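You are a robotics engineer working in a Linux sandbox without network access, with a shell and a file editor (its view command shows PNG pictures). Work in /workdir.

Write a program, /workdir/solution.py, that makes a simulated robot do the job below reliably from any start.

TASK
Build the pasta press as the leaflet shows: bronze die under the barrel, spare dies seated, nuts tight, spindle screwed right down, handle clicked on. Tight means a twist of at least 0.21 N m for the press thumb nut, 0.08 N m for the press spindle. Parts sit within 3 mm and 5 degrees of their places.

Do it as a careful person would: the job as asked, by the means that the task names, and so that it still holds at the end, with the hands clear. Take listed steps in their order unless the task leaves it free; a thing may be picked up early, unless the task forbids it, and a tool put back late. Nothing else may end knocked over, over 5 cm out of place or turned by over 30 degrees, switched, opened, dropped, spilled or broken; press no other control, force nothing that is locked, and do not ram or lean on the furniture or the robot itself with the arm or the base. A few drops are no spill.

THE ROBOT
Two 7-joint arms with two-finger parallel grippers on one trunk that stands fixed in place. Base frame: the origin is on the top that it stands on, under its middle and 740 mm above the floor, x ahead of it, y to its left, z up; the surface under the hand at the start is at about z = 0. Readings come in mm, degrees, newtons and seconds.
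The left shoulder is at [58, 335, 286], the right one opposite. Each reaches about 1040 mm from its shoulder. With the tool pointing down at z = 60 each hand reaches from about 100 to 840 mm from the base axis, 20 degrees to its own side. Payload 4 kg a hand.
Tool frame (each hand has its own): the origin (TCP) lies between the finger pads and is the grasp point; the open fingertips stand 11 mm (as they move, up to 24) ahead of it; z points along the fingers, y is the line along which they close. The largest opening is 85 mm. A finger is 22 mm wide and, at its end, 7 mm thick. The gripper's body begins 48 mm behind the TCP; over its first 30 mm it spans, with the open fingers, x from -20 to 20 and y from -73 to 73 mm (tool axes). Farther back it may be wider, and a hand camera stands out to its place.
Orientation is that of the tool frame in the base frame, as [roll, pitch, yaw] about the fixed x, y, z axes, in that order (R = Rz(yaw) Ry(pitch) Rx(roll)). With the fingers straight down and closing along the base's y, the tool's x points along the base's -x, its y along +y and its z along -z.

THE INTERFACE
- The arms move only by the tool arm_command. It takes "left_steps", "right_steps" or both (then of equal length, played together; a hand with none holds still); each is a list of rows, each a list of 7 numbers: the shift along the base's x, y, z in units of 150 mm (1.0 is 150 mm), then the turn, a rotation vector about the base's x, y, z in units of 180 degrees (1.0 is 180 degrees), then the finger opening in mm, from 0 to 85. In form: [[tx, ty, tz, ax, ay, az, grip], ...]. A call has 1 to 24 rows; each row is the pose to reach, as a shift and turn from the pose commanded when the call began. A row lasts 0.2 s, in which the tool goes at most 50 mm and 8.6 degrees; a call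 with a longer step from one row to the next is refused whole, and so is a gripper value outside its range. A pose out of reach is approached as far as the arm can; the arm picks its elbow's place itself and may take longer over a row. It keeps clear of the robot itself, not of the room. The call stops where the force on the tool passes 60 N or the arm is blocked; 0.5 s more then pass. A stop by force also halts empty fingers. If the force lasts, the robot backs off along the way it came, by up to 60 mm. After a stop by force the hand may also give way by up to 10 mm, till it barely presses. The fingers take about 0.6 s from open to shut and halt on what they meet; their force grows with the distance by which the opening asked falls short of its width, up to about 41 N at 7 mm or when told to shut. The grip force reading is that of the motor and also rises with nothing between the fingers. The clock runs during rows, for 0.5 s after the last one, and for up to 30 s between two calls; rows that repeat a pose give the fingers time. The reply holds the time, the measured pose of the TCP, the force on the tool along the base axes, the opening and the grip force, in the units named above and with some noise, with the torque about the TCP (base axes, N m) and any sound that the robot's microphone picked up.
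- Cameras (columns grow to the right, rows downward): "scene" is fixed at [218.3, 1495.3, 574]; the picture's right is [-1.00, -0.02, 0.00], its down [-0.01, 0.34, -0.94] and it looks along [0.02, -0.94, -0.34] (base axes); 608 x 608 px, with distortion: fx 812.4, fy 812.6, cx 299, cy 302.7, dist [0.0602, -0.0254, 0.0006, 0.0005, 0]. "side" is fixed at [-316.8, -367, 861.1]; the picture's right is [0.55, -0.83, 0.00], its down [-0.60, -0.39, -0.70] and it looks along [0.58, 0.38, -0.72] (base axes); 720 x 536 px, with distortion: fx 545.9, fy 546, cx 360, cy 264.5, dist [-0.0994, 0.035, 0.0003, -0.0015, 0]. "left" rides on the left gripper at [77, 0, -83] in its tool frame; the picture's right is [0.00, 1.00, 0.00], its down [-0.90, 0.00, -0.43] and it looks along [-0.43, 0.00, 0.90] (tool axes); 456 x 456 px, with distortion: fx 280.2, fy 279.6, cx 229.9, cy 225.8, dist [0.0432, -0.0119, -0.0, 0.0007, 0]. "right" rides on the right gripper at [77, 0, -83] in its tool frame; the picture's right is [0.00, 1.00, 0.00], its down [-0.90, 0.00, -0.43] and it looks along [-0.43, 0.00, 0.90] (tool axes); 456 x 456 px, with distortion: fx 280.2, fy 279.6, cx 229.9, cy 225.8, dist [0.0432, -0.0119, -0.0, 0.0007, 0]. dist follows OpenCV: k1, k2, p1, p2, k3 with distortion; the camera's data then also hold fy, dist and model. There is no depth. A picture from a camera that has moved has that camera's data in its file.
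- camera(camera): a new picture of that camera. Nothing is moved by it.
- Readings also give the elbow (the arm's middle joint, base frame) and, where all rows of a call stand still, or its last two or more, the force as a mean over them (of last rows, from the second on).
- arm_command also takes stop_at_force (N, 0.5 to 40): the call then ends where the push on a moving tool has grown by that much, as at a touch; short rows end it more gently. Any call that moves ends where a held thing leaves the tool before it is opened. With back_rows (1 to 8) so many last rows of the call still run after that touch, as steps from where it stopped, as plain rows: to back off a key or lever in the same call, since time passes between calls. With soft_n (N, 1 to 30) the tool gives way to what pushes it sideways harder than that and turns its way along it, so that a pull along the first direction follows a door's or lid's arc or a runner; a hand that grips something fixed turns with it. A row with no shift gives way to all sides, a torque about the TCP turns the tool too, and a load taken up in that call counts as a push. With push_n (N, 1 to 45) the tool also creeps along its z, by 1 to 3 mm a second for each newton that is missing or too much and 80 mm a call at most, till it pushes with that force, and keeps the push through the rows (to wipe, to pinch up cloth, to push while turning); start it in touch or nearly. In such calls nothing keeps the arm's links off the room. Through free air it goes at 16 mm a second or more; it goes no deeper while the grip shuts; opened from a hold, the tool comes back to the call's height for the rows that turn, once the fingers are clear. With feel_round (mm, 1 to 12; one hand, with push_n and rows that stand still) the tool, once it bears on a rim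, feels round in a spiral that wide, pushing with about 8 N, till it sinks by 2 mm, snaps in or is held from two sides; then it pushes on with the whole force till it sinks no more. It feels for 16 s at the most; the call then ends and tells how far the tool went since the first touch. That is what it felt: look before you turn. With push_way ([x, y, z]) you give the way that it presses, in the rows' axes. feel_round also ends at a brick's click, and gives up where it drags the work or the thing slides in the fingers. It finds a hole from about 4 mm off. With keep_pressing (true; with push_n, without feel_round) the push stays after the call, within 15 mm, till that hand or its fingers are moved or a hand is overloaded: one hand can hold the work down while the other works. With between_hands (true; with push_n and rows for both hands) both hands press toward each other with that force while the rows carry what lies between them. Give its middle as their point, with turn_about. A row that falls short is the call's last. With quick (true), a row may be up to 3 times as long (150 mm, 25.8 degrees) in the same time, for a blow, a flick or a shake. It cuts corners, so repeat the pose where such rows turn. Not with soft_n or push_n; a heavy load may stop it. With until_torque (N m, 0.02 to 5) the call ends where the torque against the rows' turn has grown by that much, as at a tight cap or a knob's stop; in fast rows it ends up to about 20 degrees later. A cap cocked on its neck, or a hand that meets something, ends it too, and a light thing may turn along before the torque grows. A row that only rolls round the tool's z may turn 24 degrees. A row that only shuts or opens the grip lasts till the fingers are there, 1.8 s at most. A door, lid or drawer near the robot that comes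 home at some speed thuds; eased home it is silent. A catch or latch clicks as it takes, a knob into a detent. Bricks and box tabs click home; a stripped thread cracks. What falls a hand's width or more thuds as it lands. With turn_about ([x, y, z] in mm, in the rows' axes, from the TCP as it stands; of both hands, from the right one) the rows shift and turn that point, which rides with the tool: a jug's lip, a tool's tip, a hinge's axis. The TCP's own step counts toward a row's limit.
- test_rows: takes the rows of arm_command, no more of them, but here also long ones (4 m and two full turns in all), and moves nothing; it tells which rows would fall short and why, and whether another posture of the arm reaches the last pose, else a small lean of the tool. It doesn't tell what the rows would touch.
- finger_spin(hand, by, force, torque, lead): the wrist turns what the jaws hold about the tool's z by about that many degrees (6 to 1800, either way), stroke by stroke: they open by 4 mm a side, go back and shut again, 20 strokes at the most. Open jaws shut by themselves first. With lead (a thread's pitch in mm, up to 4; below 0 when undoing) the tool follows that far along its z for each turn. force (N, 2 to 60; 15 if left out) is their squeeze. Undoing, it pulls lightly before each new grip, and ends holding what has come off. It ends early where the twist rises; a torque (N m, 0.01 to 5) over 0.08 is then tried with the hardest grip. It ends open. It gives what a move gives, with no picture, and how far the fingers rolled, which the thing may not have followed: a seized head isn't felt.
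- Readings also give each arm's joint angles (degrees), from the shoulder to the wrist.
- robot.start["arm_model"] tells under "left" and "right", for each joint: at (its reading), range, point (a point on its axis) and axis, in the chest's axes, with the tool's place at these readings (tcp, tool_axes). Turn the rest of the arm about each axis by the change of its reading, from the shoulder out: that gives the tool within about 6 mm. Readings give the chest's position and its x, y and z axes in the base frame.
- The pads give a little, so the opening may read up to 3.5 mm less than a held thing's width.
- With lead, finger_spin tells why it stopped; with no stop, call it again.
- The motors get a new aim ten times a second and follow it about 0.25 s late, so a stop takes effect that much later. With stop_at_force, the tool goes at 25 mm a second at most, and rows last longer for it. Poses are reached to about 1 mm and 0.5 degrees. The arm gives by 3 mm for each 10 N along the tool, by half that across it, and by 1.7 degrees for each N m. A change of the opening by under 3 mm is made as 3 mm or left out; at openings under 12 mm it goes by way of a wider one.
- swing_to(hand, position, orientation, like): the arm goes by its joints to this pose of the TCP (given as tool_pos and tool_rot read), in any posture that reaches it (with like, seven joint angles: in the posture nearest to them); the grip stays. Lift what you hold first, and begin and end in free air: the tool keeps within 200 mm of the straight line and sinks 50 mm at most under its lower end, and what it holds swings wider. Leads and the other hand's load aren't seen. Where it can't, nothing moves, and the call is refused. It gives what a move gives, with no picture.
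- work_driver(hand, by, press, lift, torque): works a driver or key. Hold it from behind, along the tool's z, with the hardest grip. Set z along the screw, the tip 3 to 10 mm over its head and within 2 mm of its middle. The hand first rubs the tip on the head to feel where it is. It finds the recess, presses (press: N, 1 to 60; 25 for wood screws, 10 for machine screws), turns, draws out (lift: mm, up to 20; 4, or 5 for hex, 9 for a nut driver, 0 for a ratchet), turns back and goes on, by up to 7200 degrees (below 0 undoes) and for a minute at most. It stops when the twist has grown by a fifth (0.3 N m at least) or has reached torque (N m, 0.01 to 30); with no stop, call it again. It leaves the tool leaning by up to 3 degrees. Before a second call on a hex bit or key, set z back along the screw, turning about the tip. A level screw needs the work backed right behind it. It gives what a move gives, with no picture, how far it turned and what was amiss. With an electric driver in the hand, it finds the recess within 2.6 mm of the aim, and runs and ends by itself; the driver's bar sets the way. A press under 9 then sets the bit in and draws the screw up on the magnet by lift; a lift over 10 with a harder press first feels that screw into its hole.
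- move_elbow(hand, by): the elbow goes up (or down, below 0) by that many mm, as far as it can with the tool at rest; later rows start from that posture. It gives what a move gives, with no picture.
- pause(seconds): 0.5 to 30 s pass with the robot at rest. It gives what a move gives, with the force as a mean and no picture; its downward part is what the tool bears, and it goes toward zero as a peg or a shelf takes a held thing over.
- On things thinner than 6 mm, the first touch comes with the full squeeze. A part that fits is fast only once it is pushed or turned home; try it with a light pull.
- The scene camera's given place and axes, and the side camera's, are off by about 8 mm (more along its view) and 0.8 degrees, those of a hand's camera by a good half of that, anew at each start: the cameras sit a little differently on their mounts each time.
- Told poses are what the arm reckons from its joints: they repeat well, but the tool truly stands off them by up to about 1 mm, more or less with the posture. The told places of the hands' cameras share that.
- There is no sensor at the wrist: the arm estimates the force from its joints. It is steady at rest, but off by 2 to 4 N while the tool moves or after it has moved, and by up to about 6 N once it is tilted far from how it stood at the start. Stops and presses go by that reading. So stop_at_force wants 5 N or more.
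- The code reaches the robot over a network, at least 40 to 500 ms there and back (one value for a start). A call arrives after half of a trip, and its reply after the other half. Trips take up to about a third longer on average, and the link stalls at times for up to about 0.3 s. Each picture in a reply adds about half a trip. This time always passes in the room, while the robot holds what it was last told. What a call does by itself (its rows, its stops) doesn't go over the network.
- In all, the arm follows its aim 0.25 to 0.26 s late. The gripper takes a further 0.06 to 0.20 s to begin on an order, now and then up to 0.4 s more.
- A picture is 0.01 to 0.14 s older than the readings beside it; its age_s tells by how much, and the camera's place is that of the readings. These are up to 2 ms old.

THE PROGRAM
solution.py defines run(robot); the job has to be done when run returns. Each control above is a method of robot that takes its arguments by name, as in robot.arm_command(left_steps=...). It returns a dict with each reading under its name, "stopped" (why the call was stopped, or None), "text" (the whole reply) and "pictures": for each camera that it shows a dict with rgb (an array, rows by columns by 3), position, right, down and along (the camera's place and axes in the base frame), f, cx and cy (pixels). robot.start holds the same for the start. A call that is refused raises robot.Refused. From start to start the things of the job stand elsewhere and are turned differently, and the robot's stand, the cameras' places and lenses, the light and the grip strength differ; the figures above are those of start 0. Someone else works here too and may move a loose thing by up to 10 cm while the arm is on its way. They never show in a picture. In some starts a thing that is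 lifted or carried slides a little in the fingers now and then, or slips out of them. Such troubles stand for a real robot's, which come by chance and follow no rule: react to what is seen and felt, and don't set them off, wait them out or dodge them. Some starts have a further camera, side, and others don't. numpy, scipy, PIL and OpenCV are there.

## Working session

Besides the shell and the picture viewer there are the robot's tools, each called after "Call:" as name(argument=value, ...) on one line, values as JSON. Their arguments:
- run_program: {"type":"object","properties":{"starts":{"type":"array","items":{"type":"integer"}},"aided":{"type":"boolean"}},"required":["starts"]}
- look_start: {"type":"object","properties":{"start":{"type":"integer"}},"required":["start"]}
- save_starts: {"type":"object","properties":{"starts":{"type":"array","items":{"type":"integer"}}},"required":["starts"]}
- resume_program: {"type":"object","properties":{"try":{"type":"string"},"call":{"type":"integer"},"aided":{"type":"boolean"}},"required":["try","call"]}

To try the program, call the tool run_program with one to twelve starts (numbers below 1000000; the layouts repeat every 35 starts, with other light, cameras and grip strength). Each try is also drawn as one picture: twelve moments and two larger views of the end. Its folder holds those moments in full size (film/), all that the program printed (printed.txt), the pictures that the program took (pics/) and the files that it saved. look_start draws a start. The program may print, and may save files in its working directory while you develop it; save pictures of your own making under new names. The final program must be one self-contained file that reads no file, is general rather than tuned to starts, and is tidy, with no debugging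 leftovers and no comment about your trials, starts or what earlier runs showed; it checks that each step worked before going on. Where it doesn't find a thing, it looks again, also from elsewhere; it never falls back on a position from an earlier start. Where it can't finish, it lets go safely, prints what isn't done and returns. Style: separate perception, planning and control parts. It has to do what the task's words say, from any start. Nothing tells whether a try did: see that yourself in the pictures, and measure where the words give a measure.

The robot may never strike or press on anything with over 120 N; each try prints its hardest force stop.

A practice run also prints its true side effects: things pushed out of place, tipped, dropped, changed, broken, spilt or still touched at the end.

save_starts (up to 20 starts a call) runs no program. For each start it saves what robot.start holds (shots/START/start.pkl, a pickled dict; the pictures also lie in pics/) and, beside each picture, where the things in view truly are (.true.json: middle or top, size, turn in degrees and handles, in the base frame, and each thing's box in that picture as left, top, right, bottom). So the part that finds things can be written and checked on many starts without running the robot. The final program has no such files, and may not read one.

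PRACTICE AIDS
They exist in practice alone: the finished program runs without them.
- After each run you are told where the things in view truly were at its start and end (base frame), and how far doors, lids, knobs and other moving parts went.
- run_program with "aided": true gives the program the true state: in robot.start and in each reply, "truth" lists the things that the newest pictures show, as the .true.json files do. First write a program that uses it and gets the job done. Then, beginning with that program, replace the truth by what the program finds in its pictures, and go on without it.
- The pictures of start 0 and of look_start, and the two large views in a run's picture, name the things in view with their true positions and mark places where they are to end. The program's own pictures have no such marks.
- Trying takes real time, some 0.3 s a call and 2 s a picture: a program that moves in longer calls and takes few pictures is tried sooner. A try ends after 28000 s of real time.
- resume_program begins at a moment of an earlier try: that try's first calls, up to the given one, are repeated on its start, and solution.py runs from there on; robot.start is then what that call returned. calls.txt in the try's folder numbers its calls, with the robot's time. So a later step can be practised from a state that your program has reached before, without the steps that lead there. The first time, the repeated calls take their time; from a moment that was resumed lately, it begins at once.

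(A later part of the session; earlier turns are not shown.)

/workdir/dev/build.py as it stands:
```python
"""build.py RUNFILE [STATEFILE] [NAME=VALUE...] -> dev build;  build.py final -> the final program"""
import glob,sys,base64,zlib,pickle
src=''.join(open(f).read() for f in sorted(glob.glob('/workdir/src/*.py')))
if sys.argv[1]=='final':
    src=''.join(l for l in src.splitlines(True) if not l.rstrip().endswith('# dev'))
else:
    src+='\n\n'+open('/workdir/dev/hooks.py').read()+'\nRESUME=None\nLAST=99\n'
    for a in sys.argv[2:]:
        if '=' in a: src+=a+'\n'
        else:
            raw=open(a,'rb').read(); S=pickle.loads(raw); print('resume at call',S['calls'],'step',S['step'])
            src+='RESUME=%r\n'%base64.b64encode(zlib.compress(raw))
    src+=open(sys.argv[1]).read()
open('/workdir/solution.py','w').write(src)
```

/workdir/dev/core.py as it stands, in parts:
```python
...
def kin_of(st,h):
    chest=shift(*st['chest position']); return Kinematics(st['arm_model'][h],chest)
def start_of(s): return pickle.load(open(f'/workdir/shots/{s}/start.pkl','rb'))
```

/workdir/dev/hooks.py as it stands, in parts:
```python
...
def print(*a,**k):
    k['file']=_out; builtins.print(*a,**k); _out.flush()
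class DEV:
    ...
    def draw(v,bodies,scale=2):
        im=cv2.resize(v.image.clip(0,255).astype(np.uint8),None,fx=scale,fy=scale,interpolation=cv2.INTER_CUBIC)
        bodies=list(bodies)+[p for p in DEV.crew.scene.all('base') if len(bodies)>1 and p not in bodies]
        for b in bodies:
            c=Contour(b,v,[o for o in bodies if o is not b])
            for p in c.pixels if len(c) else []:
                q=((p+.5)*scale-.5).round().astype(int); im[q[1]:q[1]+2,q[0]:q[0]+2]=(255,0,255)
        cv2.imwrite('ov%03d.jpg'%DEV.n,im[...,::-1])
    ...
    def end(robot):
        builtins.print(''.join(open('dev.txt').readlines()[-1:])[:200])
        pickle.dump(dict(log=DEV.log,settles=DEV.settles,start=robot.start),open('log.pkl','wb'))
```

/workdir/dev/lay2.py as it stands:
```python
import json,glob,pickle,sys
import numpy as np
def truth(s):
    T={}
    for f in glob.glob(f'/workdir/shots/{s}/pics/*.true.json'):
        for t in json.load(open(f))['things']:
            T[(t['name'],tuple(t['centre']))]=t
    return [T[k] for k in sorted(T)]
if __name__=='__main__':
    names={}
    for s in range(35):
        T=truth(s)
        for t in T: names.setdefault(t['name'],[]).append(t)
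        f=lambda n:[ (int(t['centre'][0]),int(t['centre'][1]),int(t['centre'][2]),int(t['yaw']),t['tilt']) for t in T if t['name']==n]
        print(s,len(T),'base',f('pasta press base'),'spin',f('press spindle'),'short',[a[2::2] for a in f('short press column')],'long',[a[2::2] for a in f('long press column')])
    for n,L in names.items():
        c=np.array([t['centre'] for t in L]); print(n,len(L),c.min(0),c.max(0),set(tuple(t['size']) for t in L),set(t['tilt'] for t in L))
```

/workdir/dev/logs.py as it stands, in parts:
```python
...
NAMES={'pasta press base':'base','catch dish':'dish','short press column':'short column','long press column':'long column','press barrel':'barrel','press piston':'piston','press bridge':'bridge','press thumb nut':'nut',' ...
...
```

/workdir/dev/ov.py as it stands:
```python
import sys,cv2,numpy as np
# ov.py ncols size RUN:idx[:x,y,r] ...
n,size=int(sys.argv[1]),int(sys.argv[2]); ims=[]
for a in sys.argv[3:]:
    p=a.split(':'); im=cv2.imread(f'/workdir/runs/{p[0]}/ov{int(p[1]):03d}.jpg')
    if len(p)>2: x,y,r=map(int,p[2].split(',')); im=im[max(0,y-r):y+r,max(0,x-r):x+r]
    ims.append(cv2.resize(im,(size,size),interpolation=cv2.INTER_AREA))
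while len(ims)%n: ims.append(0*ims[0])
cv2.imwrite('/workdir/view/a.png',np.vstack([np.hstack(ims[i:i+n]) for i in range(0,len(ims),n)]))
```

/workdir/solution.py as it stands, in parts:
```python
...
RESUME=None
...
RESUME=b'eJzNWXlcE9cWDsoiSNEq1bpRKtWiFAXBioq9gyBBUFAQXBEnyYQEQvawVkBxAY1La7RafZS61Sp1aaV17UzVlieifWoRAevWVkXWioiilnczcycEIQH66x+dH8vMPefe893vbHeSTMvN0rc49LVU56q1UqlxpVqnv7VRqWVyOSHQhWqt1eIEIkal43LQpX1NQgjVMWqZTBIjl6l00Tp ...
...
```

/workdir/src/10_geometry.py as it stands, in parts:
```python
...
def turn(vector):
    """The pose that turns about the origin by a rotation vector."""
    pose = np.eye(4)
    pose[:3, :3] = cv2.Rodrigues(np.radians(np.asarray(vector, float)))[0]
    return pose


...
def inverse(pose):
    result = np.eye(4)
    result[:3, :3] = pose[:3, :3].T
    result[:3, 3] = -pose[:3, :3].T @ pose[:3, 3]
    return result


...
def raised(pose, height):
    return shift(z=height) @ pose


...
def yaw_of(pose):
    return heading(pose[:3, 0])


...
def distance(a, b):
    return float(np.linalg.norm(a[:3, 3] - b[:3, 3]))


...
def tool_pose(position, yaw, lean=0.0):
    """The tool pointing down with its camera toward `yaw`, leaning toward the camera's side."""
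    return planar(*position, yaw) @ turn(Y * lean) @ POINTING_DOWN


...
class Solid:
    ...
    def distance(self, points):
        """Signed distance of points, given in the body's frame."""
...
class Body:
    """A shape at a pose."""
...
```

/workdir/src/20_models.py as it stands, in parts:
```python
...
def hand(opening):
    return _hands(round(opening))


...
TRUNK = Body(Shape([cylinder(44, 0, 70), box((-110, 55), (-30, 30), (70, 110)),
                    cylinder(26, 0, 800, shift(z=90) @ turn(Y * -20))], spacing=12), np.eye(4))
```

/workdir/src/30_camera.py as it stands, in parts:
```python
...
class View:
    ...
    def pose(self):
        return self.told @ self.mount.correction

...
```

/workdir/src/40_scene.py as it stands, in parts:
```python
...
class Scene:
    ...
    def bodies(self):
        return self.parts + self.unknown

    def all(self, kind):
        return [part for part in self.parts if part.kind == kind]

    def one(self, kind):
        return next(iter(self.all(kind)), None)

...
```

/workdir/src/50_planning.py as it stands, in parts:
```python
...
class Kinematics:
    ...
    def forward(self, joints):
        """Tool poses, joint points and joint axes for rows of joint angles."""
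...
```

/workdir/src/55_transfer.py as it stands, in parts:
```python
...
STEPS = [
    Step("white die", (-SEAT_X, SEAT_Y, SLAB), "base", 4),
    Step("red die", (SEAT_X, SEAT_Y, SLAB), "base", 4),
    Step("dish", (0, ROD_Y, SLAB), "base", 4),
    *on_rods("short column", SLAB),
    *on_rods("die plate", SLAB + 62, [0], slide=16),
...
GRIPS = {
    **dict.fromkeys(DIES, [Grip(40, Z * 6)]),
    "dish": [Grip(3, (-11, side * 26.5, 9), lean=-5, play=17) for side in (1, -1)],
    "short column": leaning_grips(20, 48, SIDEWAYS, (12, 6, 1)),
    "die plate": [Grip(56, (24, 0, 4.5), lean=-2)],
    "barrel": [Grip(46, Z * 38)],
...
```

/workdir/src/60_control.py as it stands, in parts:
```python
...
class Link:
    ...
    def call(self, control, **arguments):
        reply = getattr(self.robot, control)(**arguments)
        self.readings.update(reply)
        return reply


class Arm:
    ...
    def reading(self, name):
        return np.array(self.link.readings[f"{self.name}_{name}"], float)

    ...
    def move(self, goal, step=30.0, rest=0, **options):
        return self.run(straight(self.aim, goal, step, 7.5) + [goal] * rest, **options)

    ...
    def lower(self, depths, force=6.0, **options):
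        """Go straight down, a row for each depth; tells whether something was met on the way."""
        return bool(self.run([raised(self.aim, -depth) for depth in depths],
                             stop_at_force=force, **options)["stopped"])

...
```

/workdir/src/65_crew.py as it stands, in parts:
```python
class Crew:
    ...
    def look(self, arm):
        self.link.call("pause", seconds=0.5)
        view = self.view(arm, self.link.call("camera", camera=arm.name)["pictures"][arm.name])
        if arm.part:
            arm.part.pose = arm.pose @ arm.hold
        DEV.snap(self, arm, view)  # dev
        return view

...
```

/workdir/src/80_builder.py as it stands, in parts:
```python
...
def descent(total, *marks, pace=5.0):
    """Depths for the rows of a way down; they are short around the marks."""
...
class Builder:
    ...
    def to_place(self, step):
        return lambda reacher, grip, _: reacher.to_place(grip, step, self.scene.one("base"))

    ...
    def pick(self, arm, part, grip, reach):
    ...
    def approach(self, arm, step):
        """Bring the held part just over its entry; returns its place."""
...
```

```bash
cd /workdir && tail -1 runs/019_start0/calls.txt; cat > dev/run_nut.py <<'E'
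def tr(b,arm,names=('base','spindle','piston')):
    v=b.crew.look(arm); DEV.draw(v,[])
    print('      truth',[(DEV.NAMES.get(t['name'],t['name']),t['centre'],t['yaw'],t['tilt']) for t in DEV.truth if DEV.NAMES.get(t['name'],t['name']) in names])
def run(robot):
    b,first=DEV.start(robot,RESUME); DEV.calls=627; DEV.n=120
    try:
        arm=b.crew.left; sc=b.scene
        nut=min(sc.all('nut'),key=lambda p:p.pose[1,3]); nut.pose=sc.one('base').pose@STEPS[12].place; nut.fitted=True
        sp=sc.one('spindle'); sp.pose=sc.one('base').pose@STEPS[14].place; sp.fitted=True
        def st(tag): print(tag,'call',DEV.calls,'t',b.crew.link.readings['time_s'],'pos',np.round(arm.pose[:3,3],1),'yaw',round(yaw_of(arm.pose),1),'F',arm.force,'T',arm.reading('wrist_torque'),'gap',arm.gap)
        start=tool_pose((274,260.3,arm.pose[2,3]-4),-18); arm.opening=42
        def back():
            arm.aim=arm.pose; arm.move(start@turn(Z*75)); arm.move(start,rest=1)
        arm.move(start)
        for k in range(12):
            r=b.crew.link.call('finger_spin',hand=arm.name,by=150,force=15,lead=4.0,torque=0.08)
            start=raised(start,-4*r['fingers rolled']/360)
            st('spin'); back()
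            if r['stopped']: break
        tr(b,arm)
        for tq in (0.15,0.3,0.6):
            r=b.crew.link.call('finger_spin',hand=arm.name,by=90,force=15,lead=0.5,torque=tq)
            st('tq%s'%tq); back(); tr(b,arm)
        arm.move(raised(arm.aim,70))
        step=STEPS[15]
        plan=b.plan(step.kind,GRIPS[step.kind],b.to_place(step)); arm=plan[0]
        b.pick(*plan)
        place=b.approach(arm,step); tool=place@inverse(arm.hold)
        print('calls',DEV.calls,'tool',tool[:3,3])
        met=arm.lower(descent(22,4,16))
        st('touch'); tr(b,arm,('handle','spindle'))
        for f in (15,25,35,45):
            arm.run([arm.aim]*8,push_n=f,push_way=[0,0,-1]); st('push%s'%f); tr(b,arm,('handle','spindle'))
    except Exception: traceback.print_exc(file=__import__('sys').stdout)
    finally: DEV.end(robot)
E
python3 dev/build.py dev/run_nut.py runs/014_start0/state12.pkl
```

```text
627 1316.1 s camera
resume at call 504 step 12
```

Call:
resume_program(try="019_start0", call=627, aided=true)

```text
start 0: the program ran to its end; ended at 1557 s after 83 calls; force stops 0; side effects: press spindle is still touched; press handle is still touched; picture: runs/020_start0/film.png
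truly, at the start (base frame, mm): pasta press base middle [279.0, 235.0, 110.0], turned 12.0 degrees; catch dish middle [452.0, 554.0, 12.0], turned -158.0 degrees; white die middle [172.0, 53.0, 8.0], turned 157.0 degrees; red die middle [276.0, -182.0, 8.0], turned 151.0 degrees; short press column middle [357.0, -165.0, 31.0], turned -69.0 degrees; long press column middle [435.0, -132.0, 60.0], turned -90.0 degrees; short press column middle [501.0, -102.0, 31.0], turned 87.0 degrees; long press column middle [435.0, -187.0, 60.0], turned -90.0 degrees; die plate middle [336.0, 416.0, 6.0], turned -145.0 degrees; bronze die middle [86.0, -101.0, 8.0], turned -117.0 degrees; press barrel middle [158.0, 520.0, 32.0], turned 127.0 degrees; press piston middle [630.0, -215.0, 38.0], turned 50.0 degrees; press bridge middle [510.0, 393.0, 11.0], turned -83.0 degrees; press thumb nut middle [254.0, -12.0, 8.0], turned -3.0 degrees; press thumb nut middle [342.0, -101.0, 8.0], turned -179.0 degrees; press spindle middle [435.0, -244.0, 52.0], turned -90.0 degrees
truly, at the end (base frame, mm): pasta press base middle [279.0, 236.0, 110.0], turned 12.0 degrees; catch dish middle [273.0, 261.0, 28.0], turned 12.0 degrees; white die middle [241.0, 185.0, 24.0], turned 123.0 degrees; red die middle [335.0, 206.0, 24.0], turned -32.0 degrees; short press column middle [203.0, 245.0, 47.0], turned 47.0 degrees; long press column middle [344.0, 275.0, 140.0], turned 88.0 degrees; short press column middle [344.0, 275.0, 47.0], turned 85.0 degrees; long press column middle [203.0, 246.0, 140.0], turned -47.0 degrees; die plate middle [273.0, 260.0, 84.0], turned -168.0 degrees; press barrel middle [273.0, 261.0, 122.0], turned 49.0 degrees; press piston middle [273.0, 262.0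, 137.0], turned 107.0 degrees; press bridge middle [274.0, 260.0, 201.0], turned 12.0 degrees; press thumb nut middle [254.0, -12.0, 8.0], turned -3.0 degrees; press thumb nut middle [203.0, 245.0, 209.0], turned -4.0 degrees; press spindle middle [274.0, 260.0, 223.0], turned 90.0 degrees; press handle middle [274.0, 260.0, 272.0], turned 13.0 degrees
      truth [('spindle', [274.0, 260.0, 223.0], 90.0, 0)]
```

```bash
cd /workdir; cut -c1-220 runs/020_start0/dev.txt
```

```text
    TEXT fingers rolled: 150.0
    TEXT strokes: 2
spin call 629 t 1326.0 pos [272.8 260.3 277.6] yaw -167.8 F [0.  1.  1.8] T [-0.01  0.07 -0.04] gap 41.9
    TEXT fingers rolled: 150.0
    TEXT strokes: 2
spin call 632 t 1340.3 pos [272.9 260.2 276.4] yaw -167.9 F [1.3 1.  1.3] T [-0.22  0.34 -0.26] gap 41.6
    TEXT fingers rolled: 150.0
    TEXT strokes: 2
spin call 635 t 1354.7 pos [272.6 260.2 274.6] yaw -168.2 F [ 1.2 -1.   1. ] T [ 0.3   0.09 -0.02] gap 41.6
    TEXT fingers rolled: 150.0
    TEXT strokes: 2
spin call 638 t 1369.2 pos [272.5 260.2 272.8] yaw -167.9 F [ 1.9 -0.8  1.2] T [0.13 0.25 0.07] gap 41.9
    TEXT fingers rolled: 150.0
    TEXT strokes: 2
spin call 641 t 1383.2 pos [272.3 260.1 271.5] yaw -168.0 F [ 1.5 -0.8  0.2] T [ 0.18  0.36 -0.07] gap 41.6
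    TEXT fingers rolled: 150.0
    TEXT strokes: 2
spin call 644 t 1397.9 pos [272.8 260.2 269.7] yaw -167.9 F [1.5 0.  2. ] T [-0.07  0.27 -0.03] gap 41.6
    TEXT fingers rolled: 150.0
    TEXT strokes: 2
spin call 647 t 1412.4 pos [272.6 260.1 268.1] yaw -167.9 F [ 2. -1.  1.] T [ 0.37  0.36 -0.11] gap 41.9
    STOP 650 finger_spin the twist at the wrist rose to the torque asked for
    TEXT fingers rolled: 114.0
    TEXT strokes: 3
spin call 650 t 1434.4 pos [273.4 260.1 266.5] yaw -98.2 F [ 1.5 -1.3  0.4] T [ 0.15  0.36 -0.02] gap 41.6
      truth [('base', [279.0, 236.0, 110.0], 12.0, 0), ('piston', [273.0, 262.0, 137.0], 107.0, 0), ('spindle', [274.0, 260.0, 223.0], 97.0, 0)]
    STOP 655 finger_spin the twist at the wrist rose to the torque asked for
    TEXT fingers rolled: 2.0
    TEXT strokes: 2
tq0.15 call 655 t 1451.5 pos [274.2 260.3 267. ] yaw -27.9 F [ 0.6 -1.1  1.6] T [0.3  0.19 0.02] gap 41.9
      truth [('base', [279.0, 236.0, 110.0], 12.0, 0), ('piston', [273.0, 262.0, 137.0], 107.0, 0), ('spindle', [274.0, 260.0, 223.0], 90.0, 0)]
    STOP 660 finger_spin the twist at the wrist rose to the torque asked for
    TEXT fingers rolled: 2.0
    TEXT strokes: 2
tq0.3 call 660 t 1470.0 pos [274.5 260.  266.2] yaw -26.3 F [0.5 0.6 1.3] T [-0.14  0.04 -0.03] gap 41.9
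      truth [('base', [279.0, 236.0, 110.0], 12.0, 0), ('piston', [273.0, 262.0, 137.0], 107.0, 0), ('spindle', [274.0, 260.0, 223.0], 89.0, 0)]
    STOP 665 finger_spin the twist at the wrist rose to the torque asked for
    TEXT fingers rolled: 31.0
    TEXT strokes: 2
tq0.6 call 665 t 1490.5 pos [273.3 260.7 266.2] yaw -64.6 F [ 2.2 -1.2 -0.4] T [ 0.14  0.29 -0.03] gap 41.9
      truth [('base', [279.0, 236.0, 110.0], 12.0, 0), ('piston', [273.0, 262.0, 137.0], 107.0, 0), ('spindle', [274.0, 260.0, 223.0], 90.0, 0)]
  plan left 37.2 cost 0.0 [ 28.  35.  -0.  99.   0.  46. 108.]
    confirm handle 0.43 0.76 [ 0.7 -0.5  0. ] 
    gap 27.7 [-1.2  -0.37 -0.46] [1.8 1.1 1.3] t 1518.0 lifted 27.7 [1.4 0.7 0.2]
    press 0.56 [-1.   0.2] 0.33 err[-1.7  0.5  0. ] yaw0.2
    held free 0.45 [ 2.   0.1 -4.5] [ 0.  -0.7 -0.3] level 0.35 [ 0.1  0.2 -0. ] [-0.   0.   0.1] 
    fitted spindle 0.71 [ 1.  -0.3] 0.0 err[-1.   0.6  0. ] None
calls 695 tool [271.6357047  260.54769234 291.10001442]
touch call 696 t 1541.2 pos [271.1 260.1 293.9] yaw 12.6 F [0.2 0.2 0.5] T [-0.15  0.18 -0.17] gap 27.7
      truth [('spindle', [274.0, 260.0, 223.0], 90.0, 0)]
push15 call 699 t 1544.9 pos [271.5 260.2 290.5] yaw 12.5 F [-5.5 -1.9 14.1] T [ 0.02  0.28 -0.16] gap 28.1
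      truth [('spindle', [274.0, 260.0, 223.0], 90.0, 0)]
    TEXT heard: snap
push25 call 702 t 1548.6 pos [271.1 259.9 289.6] yaw 12.5 F [-8.5 -1.  26. ] T [ 0.01  0.35 -0.1 ] gap 28.1
      truth [('spindle', [274.0, 260.0, 223.0], 90.0, 0)]
push35 call 705 t 1552.3 pos [272.4 260.1 283. ] yaw 12.6 F [-5.4  2.8 32.2] T [ 0.1   0.13 -0.12] gap 27.7
      truth [('spindle', [274.0, 260.0, 223.0], 90.0, 0)]
push45 call 708 t 1556.0 pos [273.1 260.2 278.7] yaw 12.5 F [-9.5  4.6 45.9] T [ 0.12  0.41 -0.2 ] gap 27.7
      truth [('spindle', [274.0, 260.0, 223.0], 90.0, 0)]
```

```bash
cd /workdir && cat dev/core.py dev/logs.py | head -40; cat > dev/t16.py <<'E'
exec(open('/workdir/dev/core.py').read()); exec(open('/workdir/dev/fake.py').read())
k=kin_of(start_of(0),'left'); print(k.range.T)
for j in ([107.6, -30.9, 46.2, 135.4, 23.7, 68.9, 167.0],[115.2, -35.4, 47.2, 135.5, 26.7, 72.1, 175.4]):
  for d in (0,-10,-20,-30,-40,-60,-80):
    q=np.array(j)+[0,0,0,0,0,0,d]; T=k.forward(q)[0][0]; h=Body(hand(40).whole,T)
    print(d,round(yaw_of(T)),[round(float(b.distance(h.points).min())) for b in k.bodies(q)[:3]],round(float(TRUNK.distance(h.points).min())), 'wrist',[round(float(b.distance(k.bodies(q)[3].points).min())) for b in k.bodies(q)[:2]])
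E
python3 dev/t16.py
```

```text
import glob as _g,sys,pickle,time
sys.path.insert(0,'/workdir/dev')
for _f in sorted(_g.glob('/workdir/src/*.py')): exec(compile(open(_f).read(),_f,'exec'))
def kin_of(st,h):
    chest=shift(*st['chest position']); return Kinematics(st['arm_model'][h],chest)
def start_of(s): return pickle.load(open(f'/workdir/shots/{s}/start.pkl','rb'))
exec(open('/workdir/dev/core.py').read())
from PIL import Image
from lay2 import truth
import glob
NAMES={'pasta press base':'base','catch dish':'dish','short press column':'short column','long press column':'long column','press barrel':'barrel','press piston':'piston','press bridge':'bridge','press thumb nut':'nut','press spindle':'spindle'}
def load(path):
    L=pickle.load(open(path+'/log.pkl','rb')); mounts={h:Mount(L['start']['pictures'][h]) for h in('left','right')}; views=[]
    def mk(h,pic,r,tag):
        o='left' if h=='right' else 'right'; P=lambda h:pose_from_reading(r[h+'_tool_pos'],r[h+'_tool_rot'])
        rob=[Body(hand(r[h+'_finger_gap']).fingers,P(h)),TRUNK,Body(hand(r[o+'_finger_gap']).whole,P(o))]+kin_of(L['start'],h).bodies(np.array(r[h+'_joint angles']))[:2]+kin_of(L['start'],o).bodies(np.array(r[o+'_joint angles']))
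        v=View(pic,mounts[h],rob); v.tag=tag; v.side=h; v.r=r; views.append(v)
    for h in mounts: mk(h,L['start']['pictures'][h],L['start'],'start')
    for e in L['log']: mk(e['hand'],e['picture'],e['readings'],e['tag'])
    return views,mounts,L
def true_parts(s):
    out=[]
    for t in truth(s):
        k=NAMES.get(t['name'],t['name']); sh=SHAPES[k]
        P=planar(*t['centre'],t['yaw'])
        if t['tilt']>20: P=P@turn(X*t['tilt'])
        P=P@shift(z=-sh.middle[2])
        if t['tilt']<3: P[2,3]=round(P[2,3]/10)*10
        p=Part(k,P); p.t=t; out.append(p)
    return out
def runs():
    r={}
    for p in sorted(glob.glob('/workdir/runs/009_start24')+glob.glob('/workdir/runs/01[01]_start*')): r[int(p.split('start')[1])]=p
    return r
def overlay(v,bodies,scale=2,color=(255,0,255)):
    im=cv2.resize(v.image.clip(0,255).astype(np.uint8),None,fx=scale,fy=scale,interpolation=cv2.INTER_CUBIC)
    for b in bodies:
        c=Contour(b,v,[o for o in bodies if o is not b])
        for p in c.pixels if len(c) else []:
            q=((p+.5)*scale-.5).round().astype(int); im[q[1],q[0]]=color
[[-175. -126. -175.    2. -175. -117. -175.]
 [ 175.  126.  175.  145.  175.  117.  175.]]
0 118 [14, 23, -13] 250 wrist [156, 107]
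-10 128 [2, 16, -13] 249 wrist [156, 107]
-20 138 [-4, 16, -13] 249 wrist [156, 107]
-30 148 [-4, 15, -13] 250 wrist [156, 107]
-40 158 [-5, 17, -13] 249 wrist [156, 107]
-60 178 [10, 35, -13] 251 wrist [156, 107]
-80 -162 [32, 52, -13] 250 wrist [156, 107]
0 102 [31, 30, -11] 253 wrist [155, 106]
-10 112 [22, 24, -11] 251 wrist [156, 106]
-20 122 [8, 16, -11] 249 wrist [155, 106]
-30 132 [-2, 12, -11] 248 wrist [156, 106]
-40 142 [-5, 13, -11] 249 wrist [155, 106]
-60 162 [-5, 18, -11] 248 wrist [155, 106]
-80 -178 [15, 37, -11] 252 wrist [155, 106]
```

```bash
cd /workdir && ls runs/014_start0/ov*.jpg | tail -4; python3 dev/ov.py 3 456 014_start0:70 015_start0:75 020_start0:127; ls runs/020_start0
```

```text
runs/014_start0/ov065.jpg
runs/014_start0/ov070.jpg
runs/014_start0/ov071.jpg
runs/014_start0/ov073.jpg
calls.txt
dev.txt
film
film.png
log.pkl
ov121.jpg
ov122.jpg
ov123.jpg
ov124.jpg
ov125.jpg
ov126.jpg
ov128.jpg
ov129.jpg
ov130.jpg
ov131.jpg
ov132.jpg
pics
printed.txt
solution.py[ WARN:0@0.019] global loadsave.cpp:275 findDecoder imread_('/workdir/runs/020_start0/ov127.jpg'): can't open/read file: check file path/integrity
Traceback (most recent call last):
  File "/workdir/dev/ov.py", line 7, in <module>
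    ims.append(cv2.resize(im,(size,size),interpolation=cv2.INTER_AREA))
               ~~~~~~~~~~^^^^^^^^^^^^^^^^^^^^^^^^^^^^^^^^^^^^^^^^^^^^^
cv2.error: OpenCV(4.12.0) /io/opencv/modules/imgproc/src/resize.cpp:4208: error: (-215:Assertion failed) !ssize.empty() in function 'resize'
```

```bash
cd /workdir && python3 dev/ov.py 3 500 014_start0:71 015_start0:75 020_start0:126 && echo ok
```

```text
ok
```

View /workdir/view/a.png

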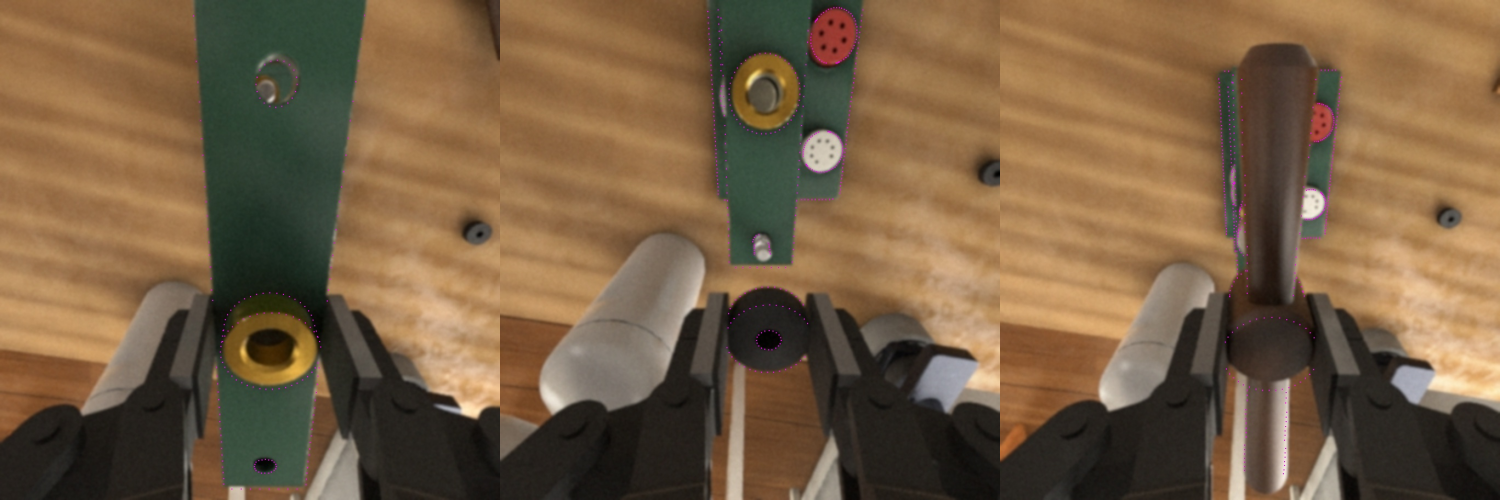

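```bash
cd /workdir && for s in 0 3; do echo == $s; grep -v "joints allow" runs/014_start$s/dev.txt | sed 's/ *TEXT.*//' | grep -v "confirm\|plan\|lifted\|gap\|^$" | cut -c1-150 | sed 's/ \+/ /g'; done | head -150
```

```text
== 0
survey 0.62 []
[('leaflet', [684.0, 141.0, 124.0]), ('handle', [473.0, 111.0, 15.0]), ('rack', [434.0, -133.0, 20.0])]
STEP white die 147.2 call 53
 press 0.64 [1.9 0.1] 0.47 err[0.8 1.2 0. ] yaw0.5
 held free 0.6 [-0.6 -0.7 0.3] [-0. 1.5 0. ] level 0.49 [-0.3 -0.6 -0. ] [-0. 0. -0.] err[-0.6 0.5 -0.1] tilt1
 insert True above 0.0 [-0.4 0.4] [-0.8 0.1 2.1] [0.12 0. 0.1 ]
 press 0.51 [-0.5 0.5] -0.17 err[0.2 1.7 0. ] yaw0.4
 fitted white die 0.84 [1. 0.2] 0.0 err[ 0.3 0.4 -0.5] 1.0
STEP red die 190.1 call 85
 press 0.71 [-1. -0.7] -0.39 err[-0.8 0.9 0. ] yaw-0.0
 held free 0.67 [-1.8 0.6 0.9] [-0. 3.5 -0. ] level 0.36 [-0.4 0.1 0. ] [ 0. 0. -0.] err[ 0.1 -0.2 0. ]
 insert True above 0.2 [ 0.2 -0. ] [ 0.9 -0.4 1.3] [0.19 0.01 0.11]
 press 0.7 [-0.1 0. ] 0.01 err[-0.8 1. 0. ] yaw-0.0
 fitted red die 0.81 [-0.2 -0. ] 0.0 err[-0.4 0. -0.5] 1.0
STEP dish 249.3 call 118
 press 0.51 [-0.7 1.1] 0.26 err[-1.6 2. 0. ] yaw0.2
 held free 0.77 [-0.1 0.4 0.9] [-0. -0.6 0.1] level 0.71 [ 0.2 -0.3 -0. ] [ 0. -0. -0.3] err[-1.1 0.2 0.3] yaw0.4
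 insert True above 0.2 [-0.3 -0.5] [ 2.5 -1. 0.7] [ 0.06 0.43 -0.13]
 press 0.57 [0.2 0.2] 0.08 err[-1.4 2.2 0. ] yaw0.3
 fitted dish 0.88 [-0.6 -0. ] -0.14 err[-1.4 0.6 0. ] yaw0.2 1.0
STEP short column 300.1 call 149
 press 0.51 [ 0.3 -0.4] 0.46 err[-1.1 1.9 0. ] yaw0.8
 held free 0.7 [ 1.3 0.1 -0.4] [0. 1.3 0. ] level 0.56 [ 0.6 0.1 -0. ] [-0. 0. -0.] err[ 0.5 -0.5 0.4]
 insert True above 99.9 [ 1.5 -0.8] [ 4.3 -0.1 -1.4] [-0.04 0.24 -0.02]
 feel 20.2 [ 1.3 -0.7]
 insert True above -0.0 [ 1.3 -0.6] [3.7 0.8 1.8] [-0.05 0.03 -0.02]
 press 0.51 [ 0.3 -0.5] -0.13 err[-0.8 1.4 0. ] yaw0.7
 fitted short column 0.33 [-0.8 0.3] 0.0 err[-1.3 0.3 0. ] 0.7493612766265869
STEP short column 365.2 call 182
 press 0.55 [-0.4 -0.6] -0.84 err[-1.2 0.8 0. ] yaw-0.2
 held free 0.74 [0.1 0.1 1.1] [-0. 0.9 -0. ] level 0.52 [ 1. 0.1 -0. ] [-0. 0. -0.] err[ 0.2 0.5 -0.7]
 insert True above 113.4 [0.7 1. ] [ 2. -1.2 1.3] [ 0.55 0.03 -0.21]
 feel 34.2 [0.7 0.7]
 insert True above -0.5 [0.8 0.7] [2. 1. 2.4] [ 0.23 -0.21 0.1 ]
 press 0.37 [-1.3 -3. ] -0.77 err[-2.4 -2.2 0. ] yaw-1.0
 fitted short column 0.36 [-1. -0.4] 0.0 err[-2.5 -4.2 0. ] 0.45655062794685364
STEP die plate 427.6 call 215
 press 0.65 [1. 4.4] 0.61 err[-1.4 2.2 0. ] yaw-0.3
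 held free 0.66 [-0.5 0.5 0.2] [ 0. 0.3 -0.4] level 0.64 [-0.5 0.5 0. ] [ 0. 0. -0.4] err[-0.6 -0.2 -0.1] yaw0.4 tilt1
 insert True above 130.0 [ 1. -1.1] [ 3.5 -0.5 0.4] [-0.02 -0.08 0.09]
 STOP 242 arm_command stopped in row 2 (left hand): it sank and bears again, or is held from two sides; the commanded pose is now the measured
 feel 123.8 [ 1.1 -0.4]
 insert True above 123.8 [ 1. -0.4] [ 0.2 0.3 -2.1] [-0.16 -0.09 -0.15]
 feel 44.0 [ 0.3 -1.1]
 insert False above 15.6 [ 0.1 -1.2] [ 2.3 0.6 -0.3] [-0.15 0.34 0.04]
 press 0.51 [ 0.4 -1.5] 0.4 err[-1. 0.7 0. ] yaw0.1
 fitted die plate 0.59 [ 0.1 -0.2] 0.33 err[-0.2 0. 0. ] yaw0.4 0.8872329592704773
STEP bronze die 496.3 call 250
 press 0.56 [ 0.3 -0.2] -0.11 err[-0.8 0.5 0. ] yaw-0.0
 held free 0.67 [-1. 0.5 2.1] [-0. -1.2 -0. ] level 0.43 [ 0.9 0. -0. ] [ 0. -0. -0.] err[ 0.7 0.1 -0.1]
 fitted die plate 0.73 [-0.7 -0.2] 0.02 err[-0.6 -0.4 0. ] yaw0.3 0.8828745484352112
 insert True above 0.1 [0.4 0.7] [1.3 0.5 2.2] [0.03 0.12 0.02]
 press 0.6 [0.1 0.3] 0.04 err[-0.7 0.8 0. ] yaw-0.0
 fitted bronze die 0.89 [-0.2 0.4] 0.0 err[ 0.2 0.2 -0.5] 0.9829586744308472
STEP barrel 542.2 call 280
 press 0.61 [-0.1 0.1] -0.26 err[-0.8 0.8 0. ] yaw-0.3
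 held free 0.52 [-0.3 0.7 0. ] [-0. -0.6 0. ] level 0.52 [ 0. 0.7 -0. ] [ 0. -0. -0.] err[-0.9 -0.1 -0.7]
 fitted bronze die 0.87 [-0.3 -0.2] 0.0 err[-0.1 0.1 -0.5] None
 insert True above 0.2 [0.6 0.7] [ 2.2 -0.9 -1.6] [ 0.2 0.21 -0.14]
 press 0.52 [0.1 0.2] -0.09 err[-0.8 1. 0. ] yaw-0.4
 fitted barrel 0.64 [0.4 0.4] 0.0 err[-0.6 -0.3 0. ] 0.6060920357704163
STEP piston 616.9 call 331
 press 0.67 [ 0.1 -0.2] 0.42 err[-0.7 0.8 0. ] yaw0.1
 held free 0.66 [-0.1 0. -1.7] [-0. -1.3 -0. ] level 0.6 [-0.6 -0.1 -0. ] [-0. -0. -0.] err[-0.4 -0.2 -0.2]
 fitted barrel 0.81 [0.2 0.1] 0.0 err[-0.5 -0.4 0. ] 0.667941689491272
 insert True above -0.3 [0.1 0.4] [-0.6 1. 1.7] [-0.22 -0.21 0.21]
 press 0.58 [ 0.1 -0.5] -0.25 err[-0.6 0.4 0. ] yaw-0.2
 fitted piston 0.74 [-0.4 0.2] 0.0 err[-0.8 -0.7 -0.5] None
STEP long column 670.3 call 362
 press 0.62 [-0.2 1. ] 0.42 err[-0.8 1.4 0. ] yaw0.2
 held free 0.55 [-1.2 -0.2 -0.7] [ 0. -0.6 -0. ] level 0.53 [-1.2 -0.1 -0. ] [-0. -0. 0.] err[ 1. -0.1 -0.3]
 insert True above 0.0 [ 0.7 -0.1] [ 2.9 -0.2 0.5] [-0.11 -0.03 0. ]
 press 0.62 [ 0.1 -0.3] 0.07 err[-0.8 1.1 0. ] yaw0.3
 fitted long column 0.79 [-0.6 -0.3] 0.0 err[-1. -0.1 -0. ] 0.8469098806381226
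STEP long column 724.4 call 394
long column: the left hand was stopped on its way up: stopped in row 5 (left hand): the held thing left the tool; the commanded pose is now the measur
 recover left [ 434.6 -130.8 159.5] 0.0 t 757.8
 found [('long column', array([ 434., -132., 60.]), np.float32(0.28), 'err[-0.7 1.1 0. ]')] lacks []
STEP long column 777.8 call 422
 press 0.55 [-0.6 0.8] -0.37 err[-1.3 1.9 0. ] yaw-0.1
 held free 0.72 [-1.3 -0. 0.4] [-0. -0.3 0. ] level 0.68 [-0.6 0. -0. ] [ 0. -0. -0.] err[ 0.1 0. -0.6]
 insert True above 34.8 [ 0.2 -0.7] [ 1.8 -2.1 0.8] [ 0.15 0.19 -0.07]
 feel -0.4 [ 0.6 -0.5]
 insert True above -0.3 [ 0.3 -0.5] [ 2.2 -2.2 2. ] [-0.01 0.41 0.03]
 press 0.54 [-0. -0.7] -0.09 err[-1.3 0.2 0. ] yaw-0.1
 fitted long column 0.51 [-0.2 -0.3] 0.0 err[-0.2 0.2 0. ] 0.8841460943222046
STEP bridge 858.8 call 455
bridge: the bridge is not where it was
 recover left [510.6 396.2 95.7] 49.5 t 867.3
 found [('bridge', array([508., 394., 11.]), np.float32(0.4), 'err[-1.9 1.2 -0. ] yaw-0.3')] lacks []
STEP bridge 884.5 call 471
 press 0.0 [0. 0.] 0.0 err[-1.3 0.2 0. ] yaw-0.1
 held free 0.56 [-1.5 0.4 1.2] [0. 0. 0.] level 0.41 [-0.4 0.4 -0. ] [-0. -0. -0.1] err[-0.8 0.2 -0.3] yaw-0.3
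 insert True above 6.4 [ 0.3 -0.7] [ 0.9 0.5 -1.4] [-0.09 0.03 -0.21]
 STOP 498 arm_command stopped in row 2 (left hand): it sank and bears again, or is held from two sides; the commanded pose is now the measured
 feel -0.2 [-0.2 -1.5]
 insert True above 0.0 [ 0.1 -1.6] [1.4 0.8 0.2] [-0.13 0.1 -0.16]
 press 0.5 [0.6 0. ] -0.03 err[-0.8 0.2 0. ] yaw-0.2
 fitted bridge 0.4 [ 0.1 -0.6] -0.53 err[-0.8 0.1 0. ] yaw-0.7 0.6322089433670044
== 3
survey 0.7 []
[('leaflet', [677.0, 162.0, 124.0]), ('handle', [475.0, 138.0, 15.0]), ('rack', [455.0, -105.0, 20.0])]
STEP white die 142.7 call 52
 press 0.77 [0.3 0.4] -0.17 err[0.9 0.5 0. ] yaw-0.3
 held free 0.66 [-1. 0.1 1.5] [ 0. 3.5 -0. ] level 0.43 [-0.9 0. -0. ] [ 0. 0. -0.] err[-0.1 0.9 0.3]
 insert True above -0.1 [0.5 0.1] [1.6 1. 2.2] [-0.21 0.16 0.02]
 press 0.62 [0.3 0.2] 0.21 err[1.3 0.7 0. ] yaw-0.1
 fitted white die 0.86 [ 0.7 -1.1] -0.0 err[ 0.7 -0.1 -0.5] 1.0
STEP red die 183.9 call 82
 press 0.72 [-0.5 -0. ] 0.1 err[0.8 0.7 0. ] yaw0.0
 held free 0.71 [-0.6 0.1 0.5] [-0. 3.4 0. ] level 0.51 [0.1 0.1 0. ] [0. 0. 0.] err[ 0.6 -0.2 -0.4]
 insert True above 1.1 [-0.3 0.3] [3.8 1.8 0.6] [-0.38 0.65 0.05]
 press 0.71 [-1. 0.] -0.21 err[-0.2 0.7 0. ] yaw-0.2
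 fitted red die 0.91 [-0.1 -0.2] -0.0 err[ 0.2 -0. -0.5] 1.0
STEP dish 244.0 call 114
 press 0.64 [1.2 0.5] 0.55 err[1. 1.3 0. ] yaw0.4
 held free 0.78 [ 0.1 -0. -0.2] [-0. -1. 0.1] level 0.74 [ 0.2 0.1 -0. ] [ 0. -0. -0.1] err[ 0.2 -0.3 -0.3] yaw0.0
 insert True above 3.0 [0.3 0.3] [2. 2.3 1.6] [-0.22 0.26 -0.05]
 STOP 143 arm_command stopped in row 2 (left hand): it sank and bears again, or is held from two sides; the commanded pose is now the measured
 feel -0.2 [-0.4 -4.8]
 insert True above -0.2 [-0.5 -4.7] [ 3.4 2.1 -0.6] [-0.28 0.62 0. ]
 press 0.51 [-0.2 -1.1] -0.25 err[0.8 0.1 0. ] yaw0.1
 fitted dish 0.77 [-0.5 -1.4] -0.17 err[-0.5 -0.4 0. ] yaw-0.1 0.999798059463501
STEP short column 302.7 call 149
 press 0.69 [-4.3 -2.7] -4.38 err[-3.5 -2.6 0. ] yaw-4.3
 held free 0.62 [ 0.5 -0.3 0.9] [0. 0.7 0. ] level 0.53 [ 0. -0.3 -0. ] [0. 0. 0.] err[ 0.4 0.1 -0.2]
 insert True above -0.2 [ 0.4 -0.4] [3.1 3.6 0.2] [-0.4 0.43 0.49]
 press 0.57 [5.2 4.3] 5.51 err[1.6 1.7 0. ] yaw1.2
 fitted short column 0.49 [-0.5 0.6] -0.0 err[ 0.7 -0.1 0. ] 0.8309034705162048
STEP short column 358.3 call 179
 press 0.48 [-0.9 -0.8] -2.08 err[0.7 0.9 0. ] yaw-0.8
 held free 0.69 [-0.1 -0. 0.7] [0. 2. 0.] level 0.64 [-0.3 -0. 0. ] [-0. -0. -0.] err[0.3 0.6 0.4]
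 insert True above 0.4 [0.3 0.6] [-0.2 4. 2.5] [-0.73 0.23 -0.11]
 press 0.48 [0.3 1.1] 0.2 err[1. 2. 0.] yaw-0.6
 fitted short column 0.69 [-0.2 -0.9] -0.0 err[1. 0. 0.] 0.8003436923027039
STEP die plate 412.0 call 211
 press 0.64 [-0.3 0.7] -0.39 err[0.7 2.6 0. ] yaw-1.0
 held free 0.68 [-0.1 -0.1 0. ] [-0. -0.7 0.1] level 0.65 [-0. -0.1 -0. ] [-0. -0. 0.1] err[-0.5 -0.5 0.5] yaw0.5
 insert True above 132.0 [0.1 0. ] [ 4.1 1.3 -3.1] [-0.17 0.61 -0.1 ]
 STOP 238 arm_command stopped in row 2 (left hand): it sank and bears again, or is held from two sides; the commanded pose is now the measured
 feel 125.9 [ 0.2 -2.3]
 insert True above 125.9 [ 0.2 -2.3] [ 4.1 0.9 -3.5] [-0.22 0.71 0.05]
 feel 46.1 [-1. -1.3]
 insert False above 15.6 [-1.1 -1.2] [ 1.7 2.7 -2.7] [-0.44 0.36 -0.09]
 press 0.62 [ 0.2 -2.6] 1.06 err[ 0.9 -0. 0. ] yaw0.0
 fitted die plate 0.69 [ 0.4 -0.2] 0.3 err[ 0.6 -0.3 0. ] yaw0.3 0.9539579153060913
STEP bronze die 487.2 call 246
 press 0.66 [-0. -0.3] -0.06 err[ 0.9 -0.3 0. ] yaw-0.0
 held free 0.79 [-1.4 0.3 1.2] [ 0. 3. -0.] level 0.59 [ 0. 0.1 -0. ] [ 0. 0. -0.] err[ 0.8 -0.4 -0.4]
```

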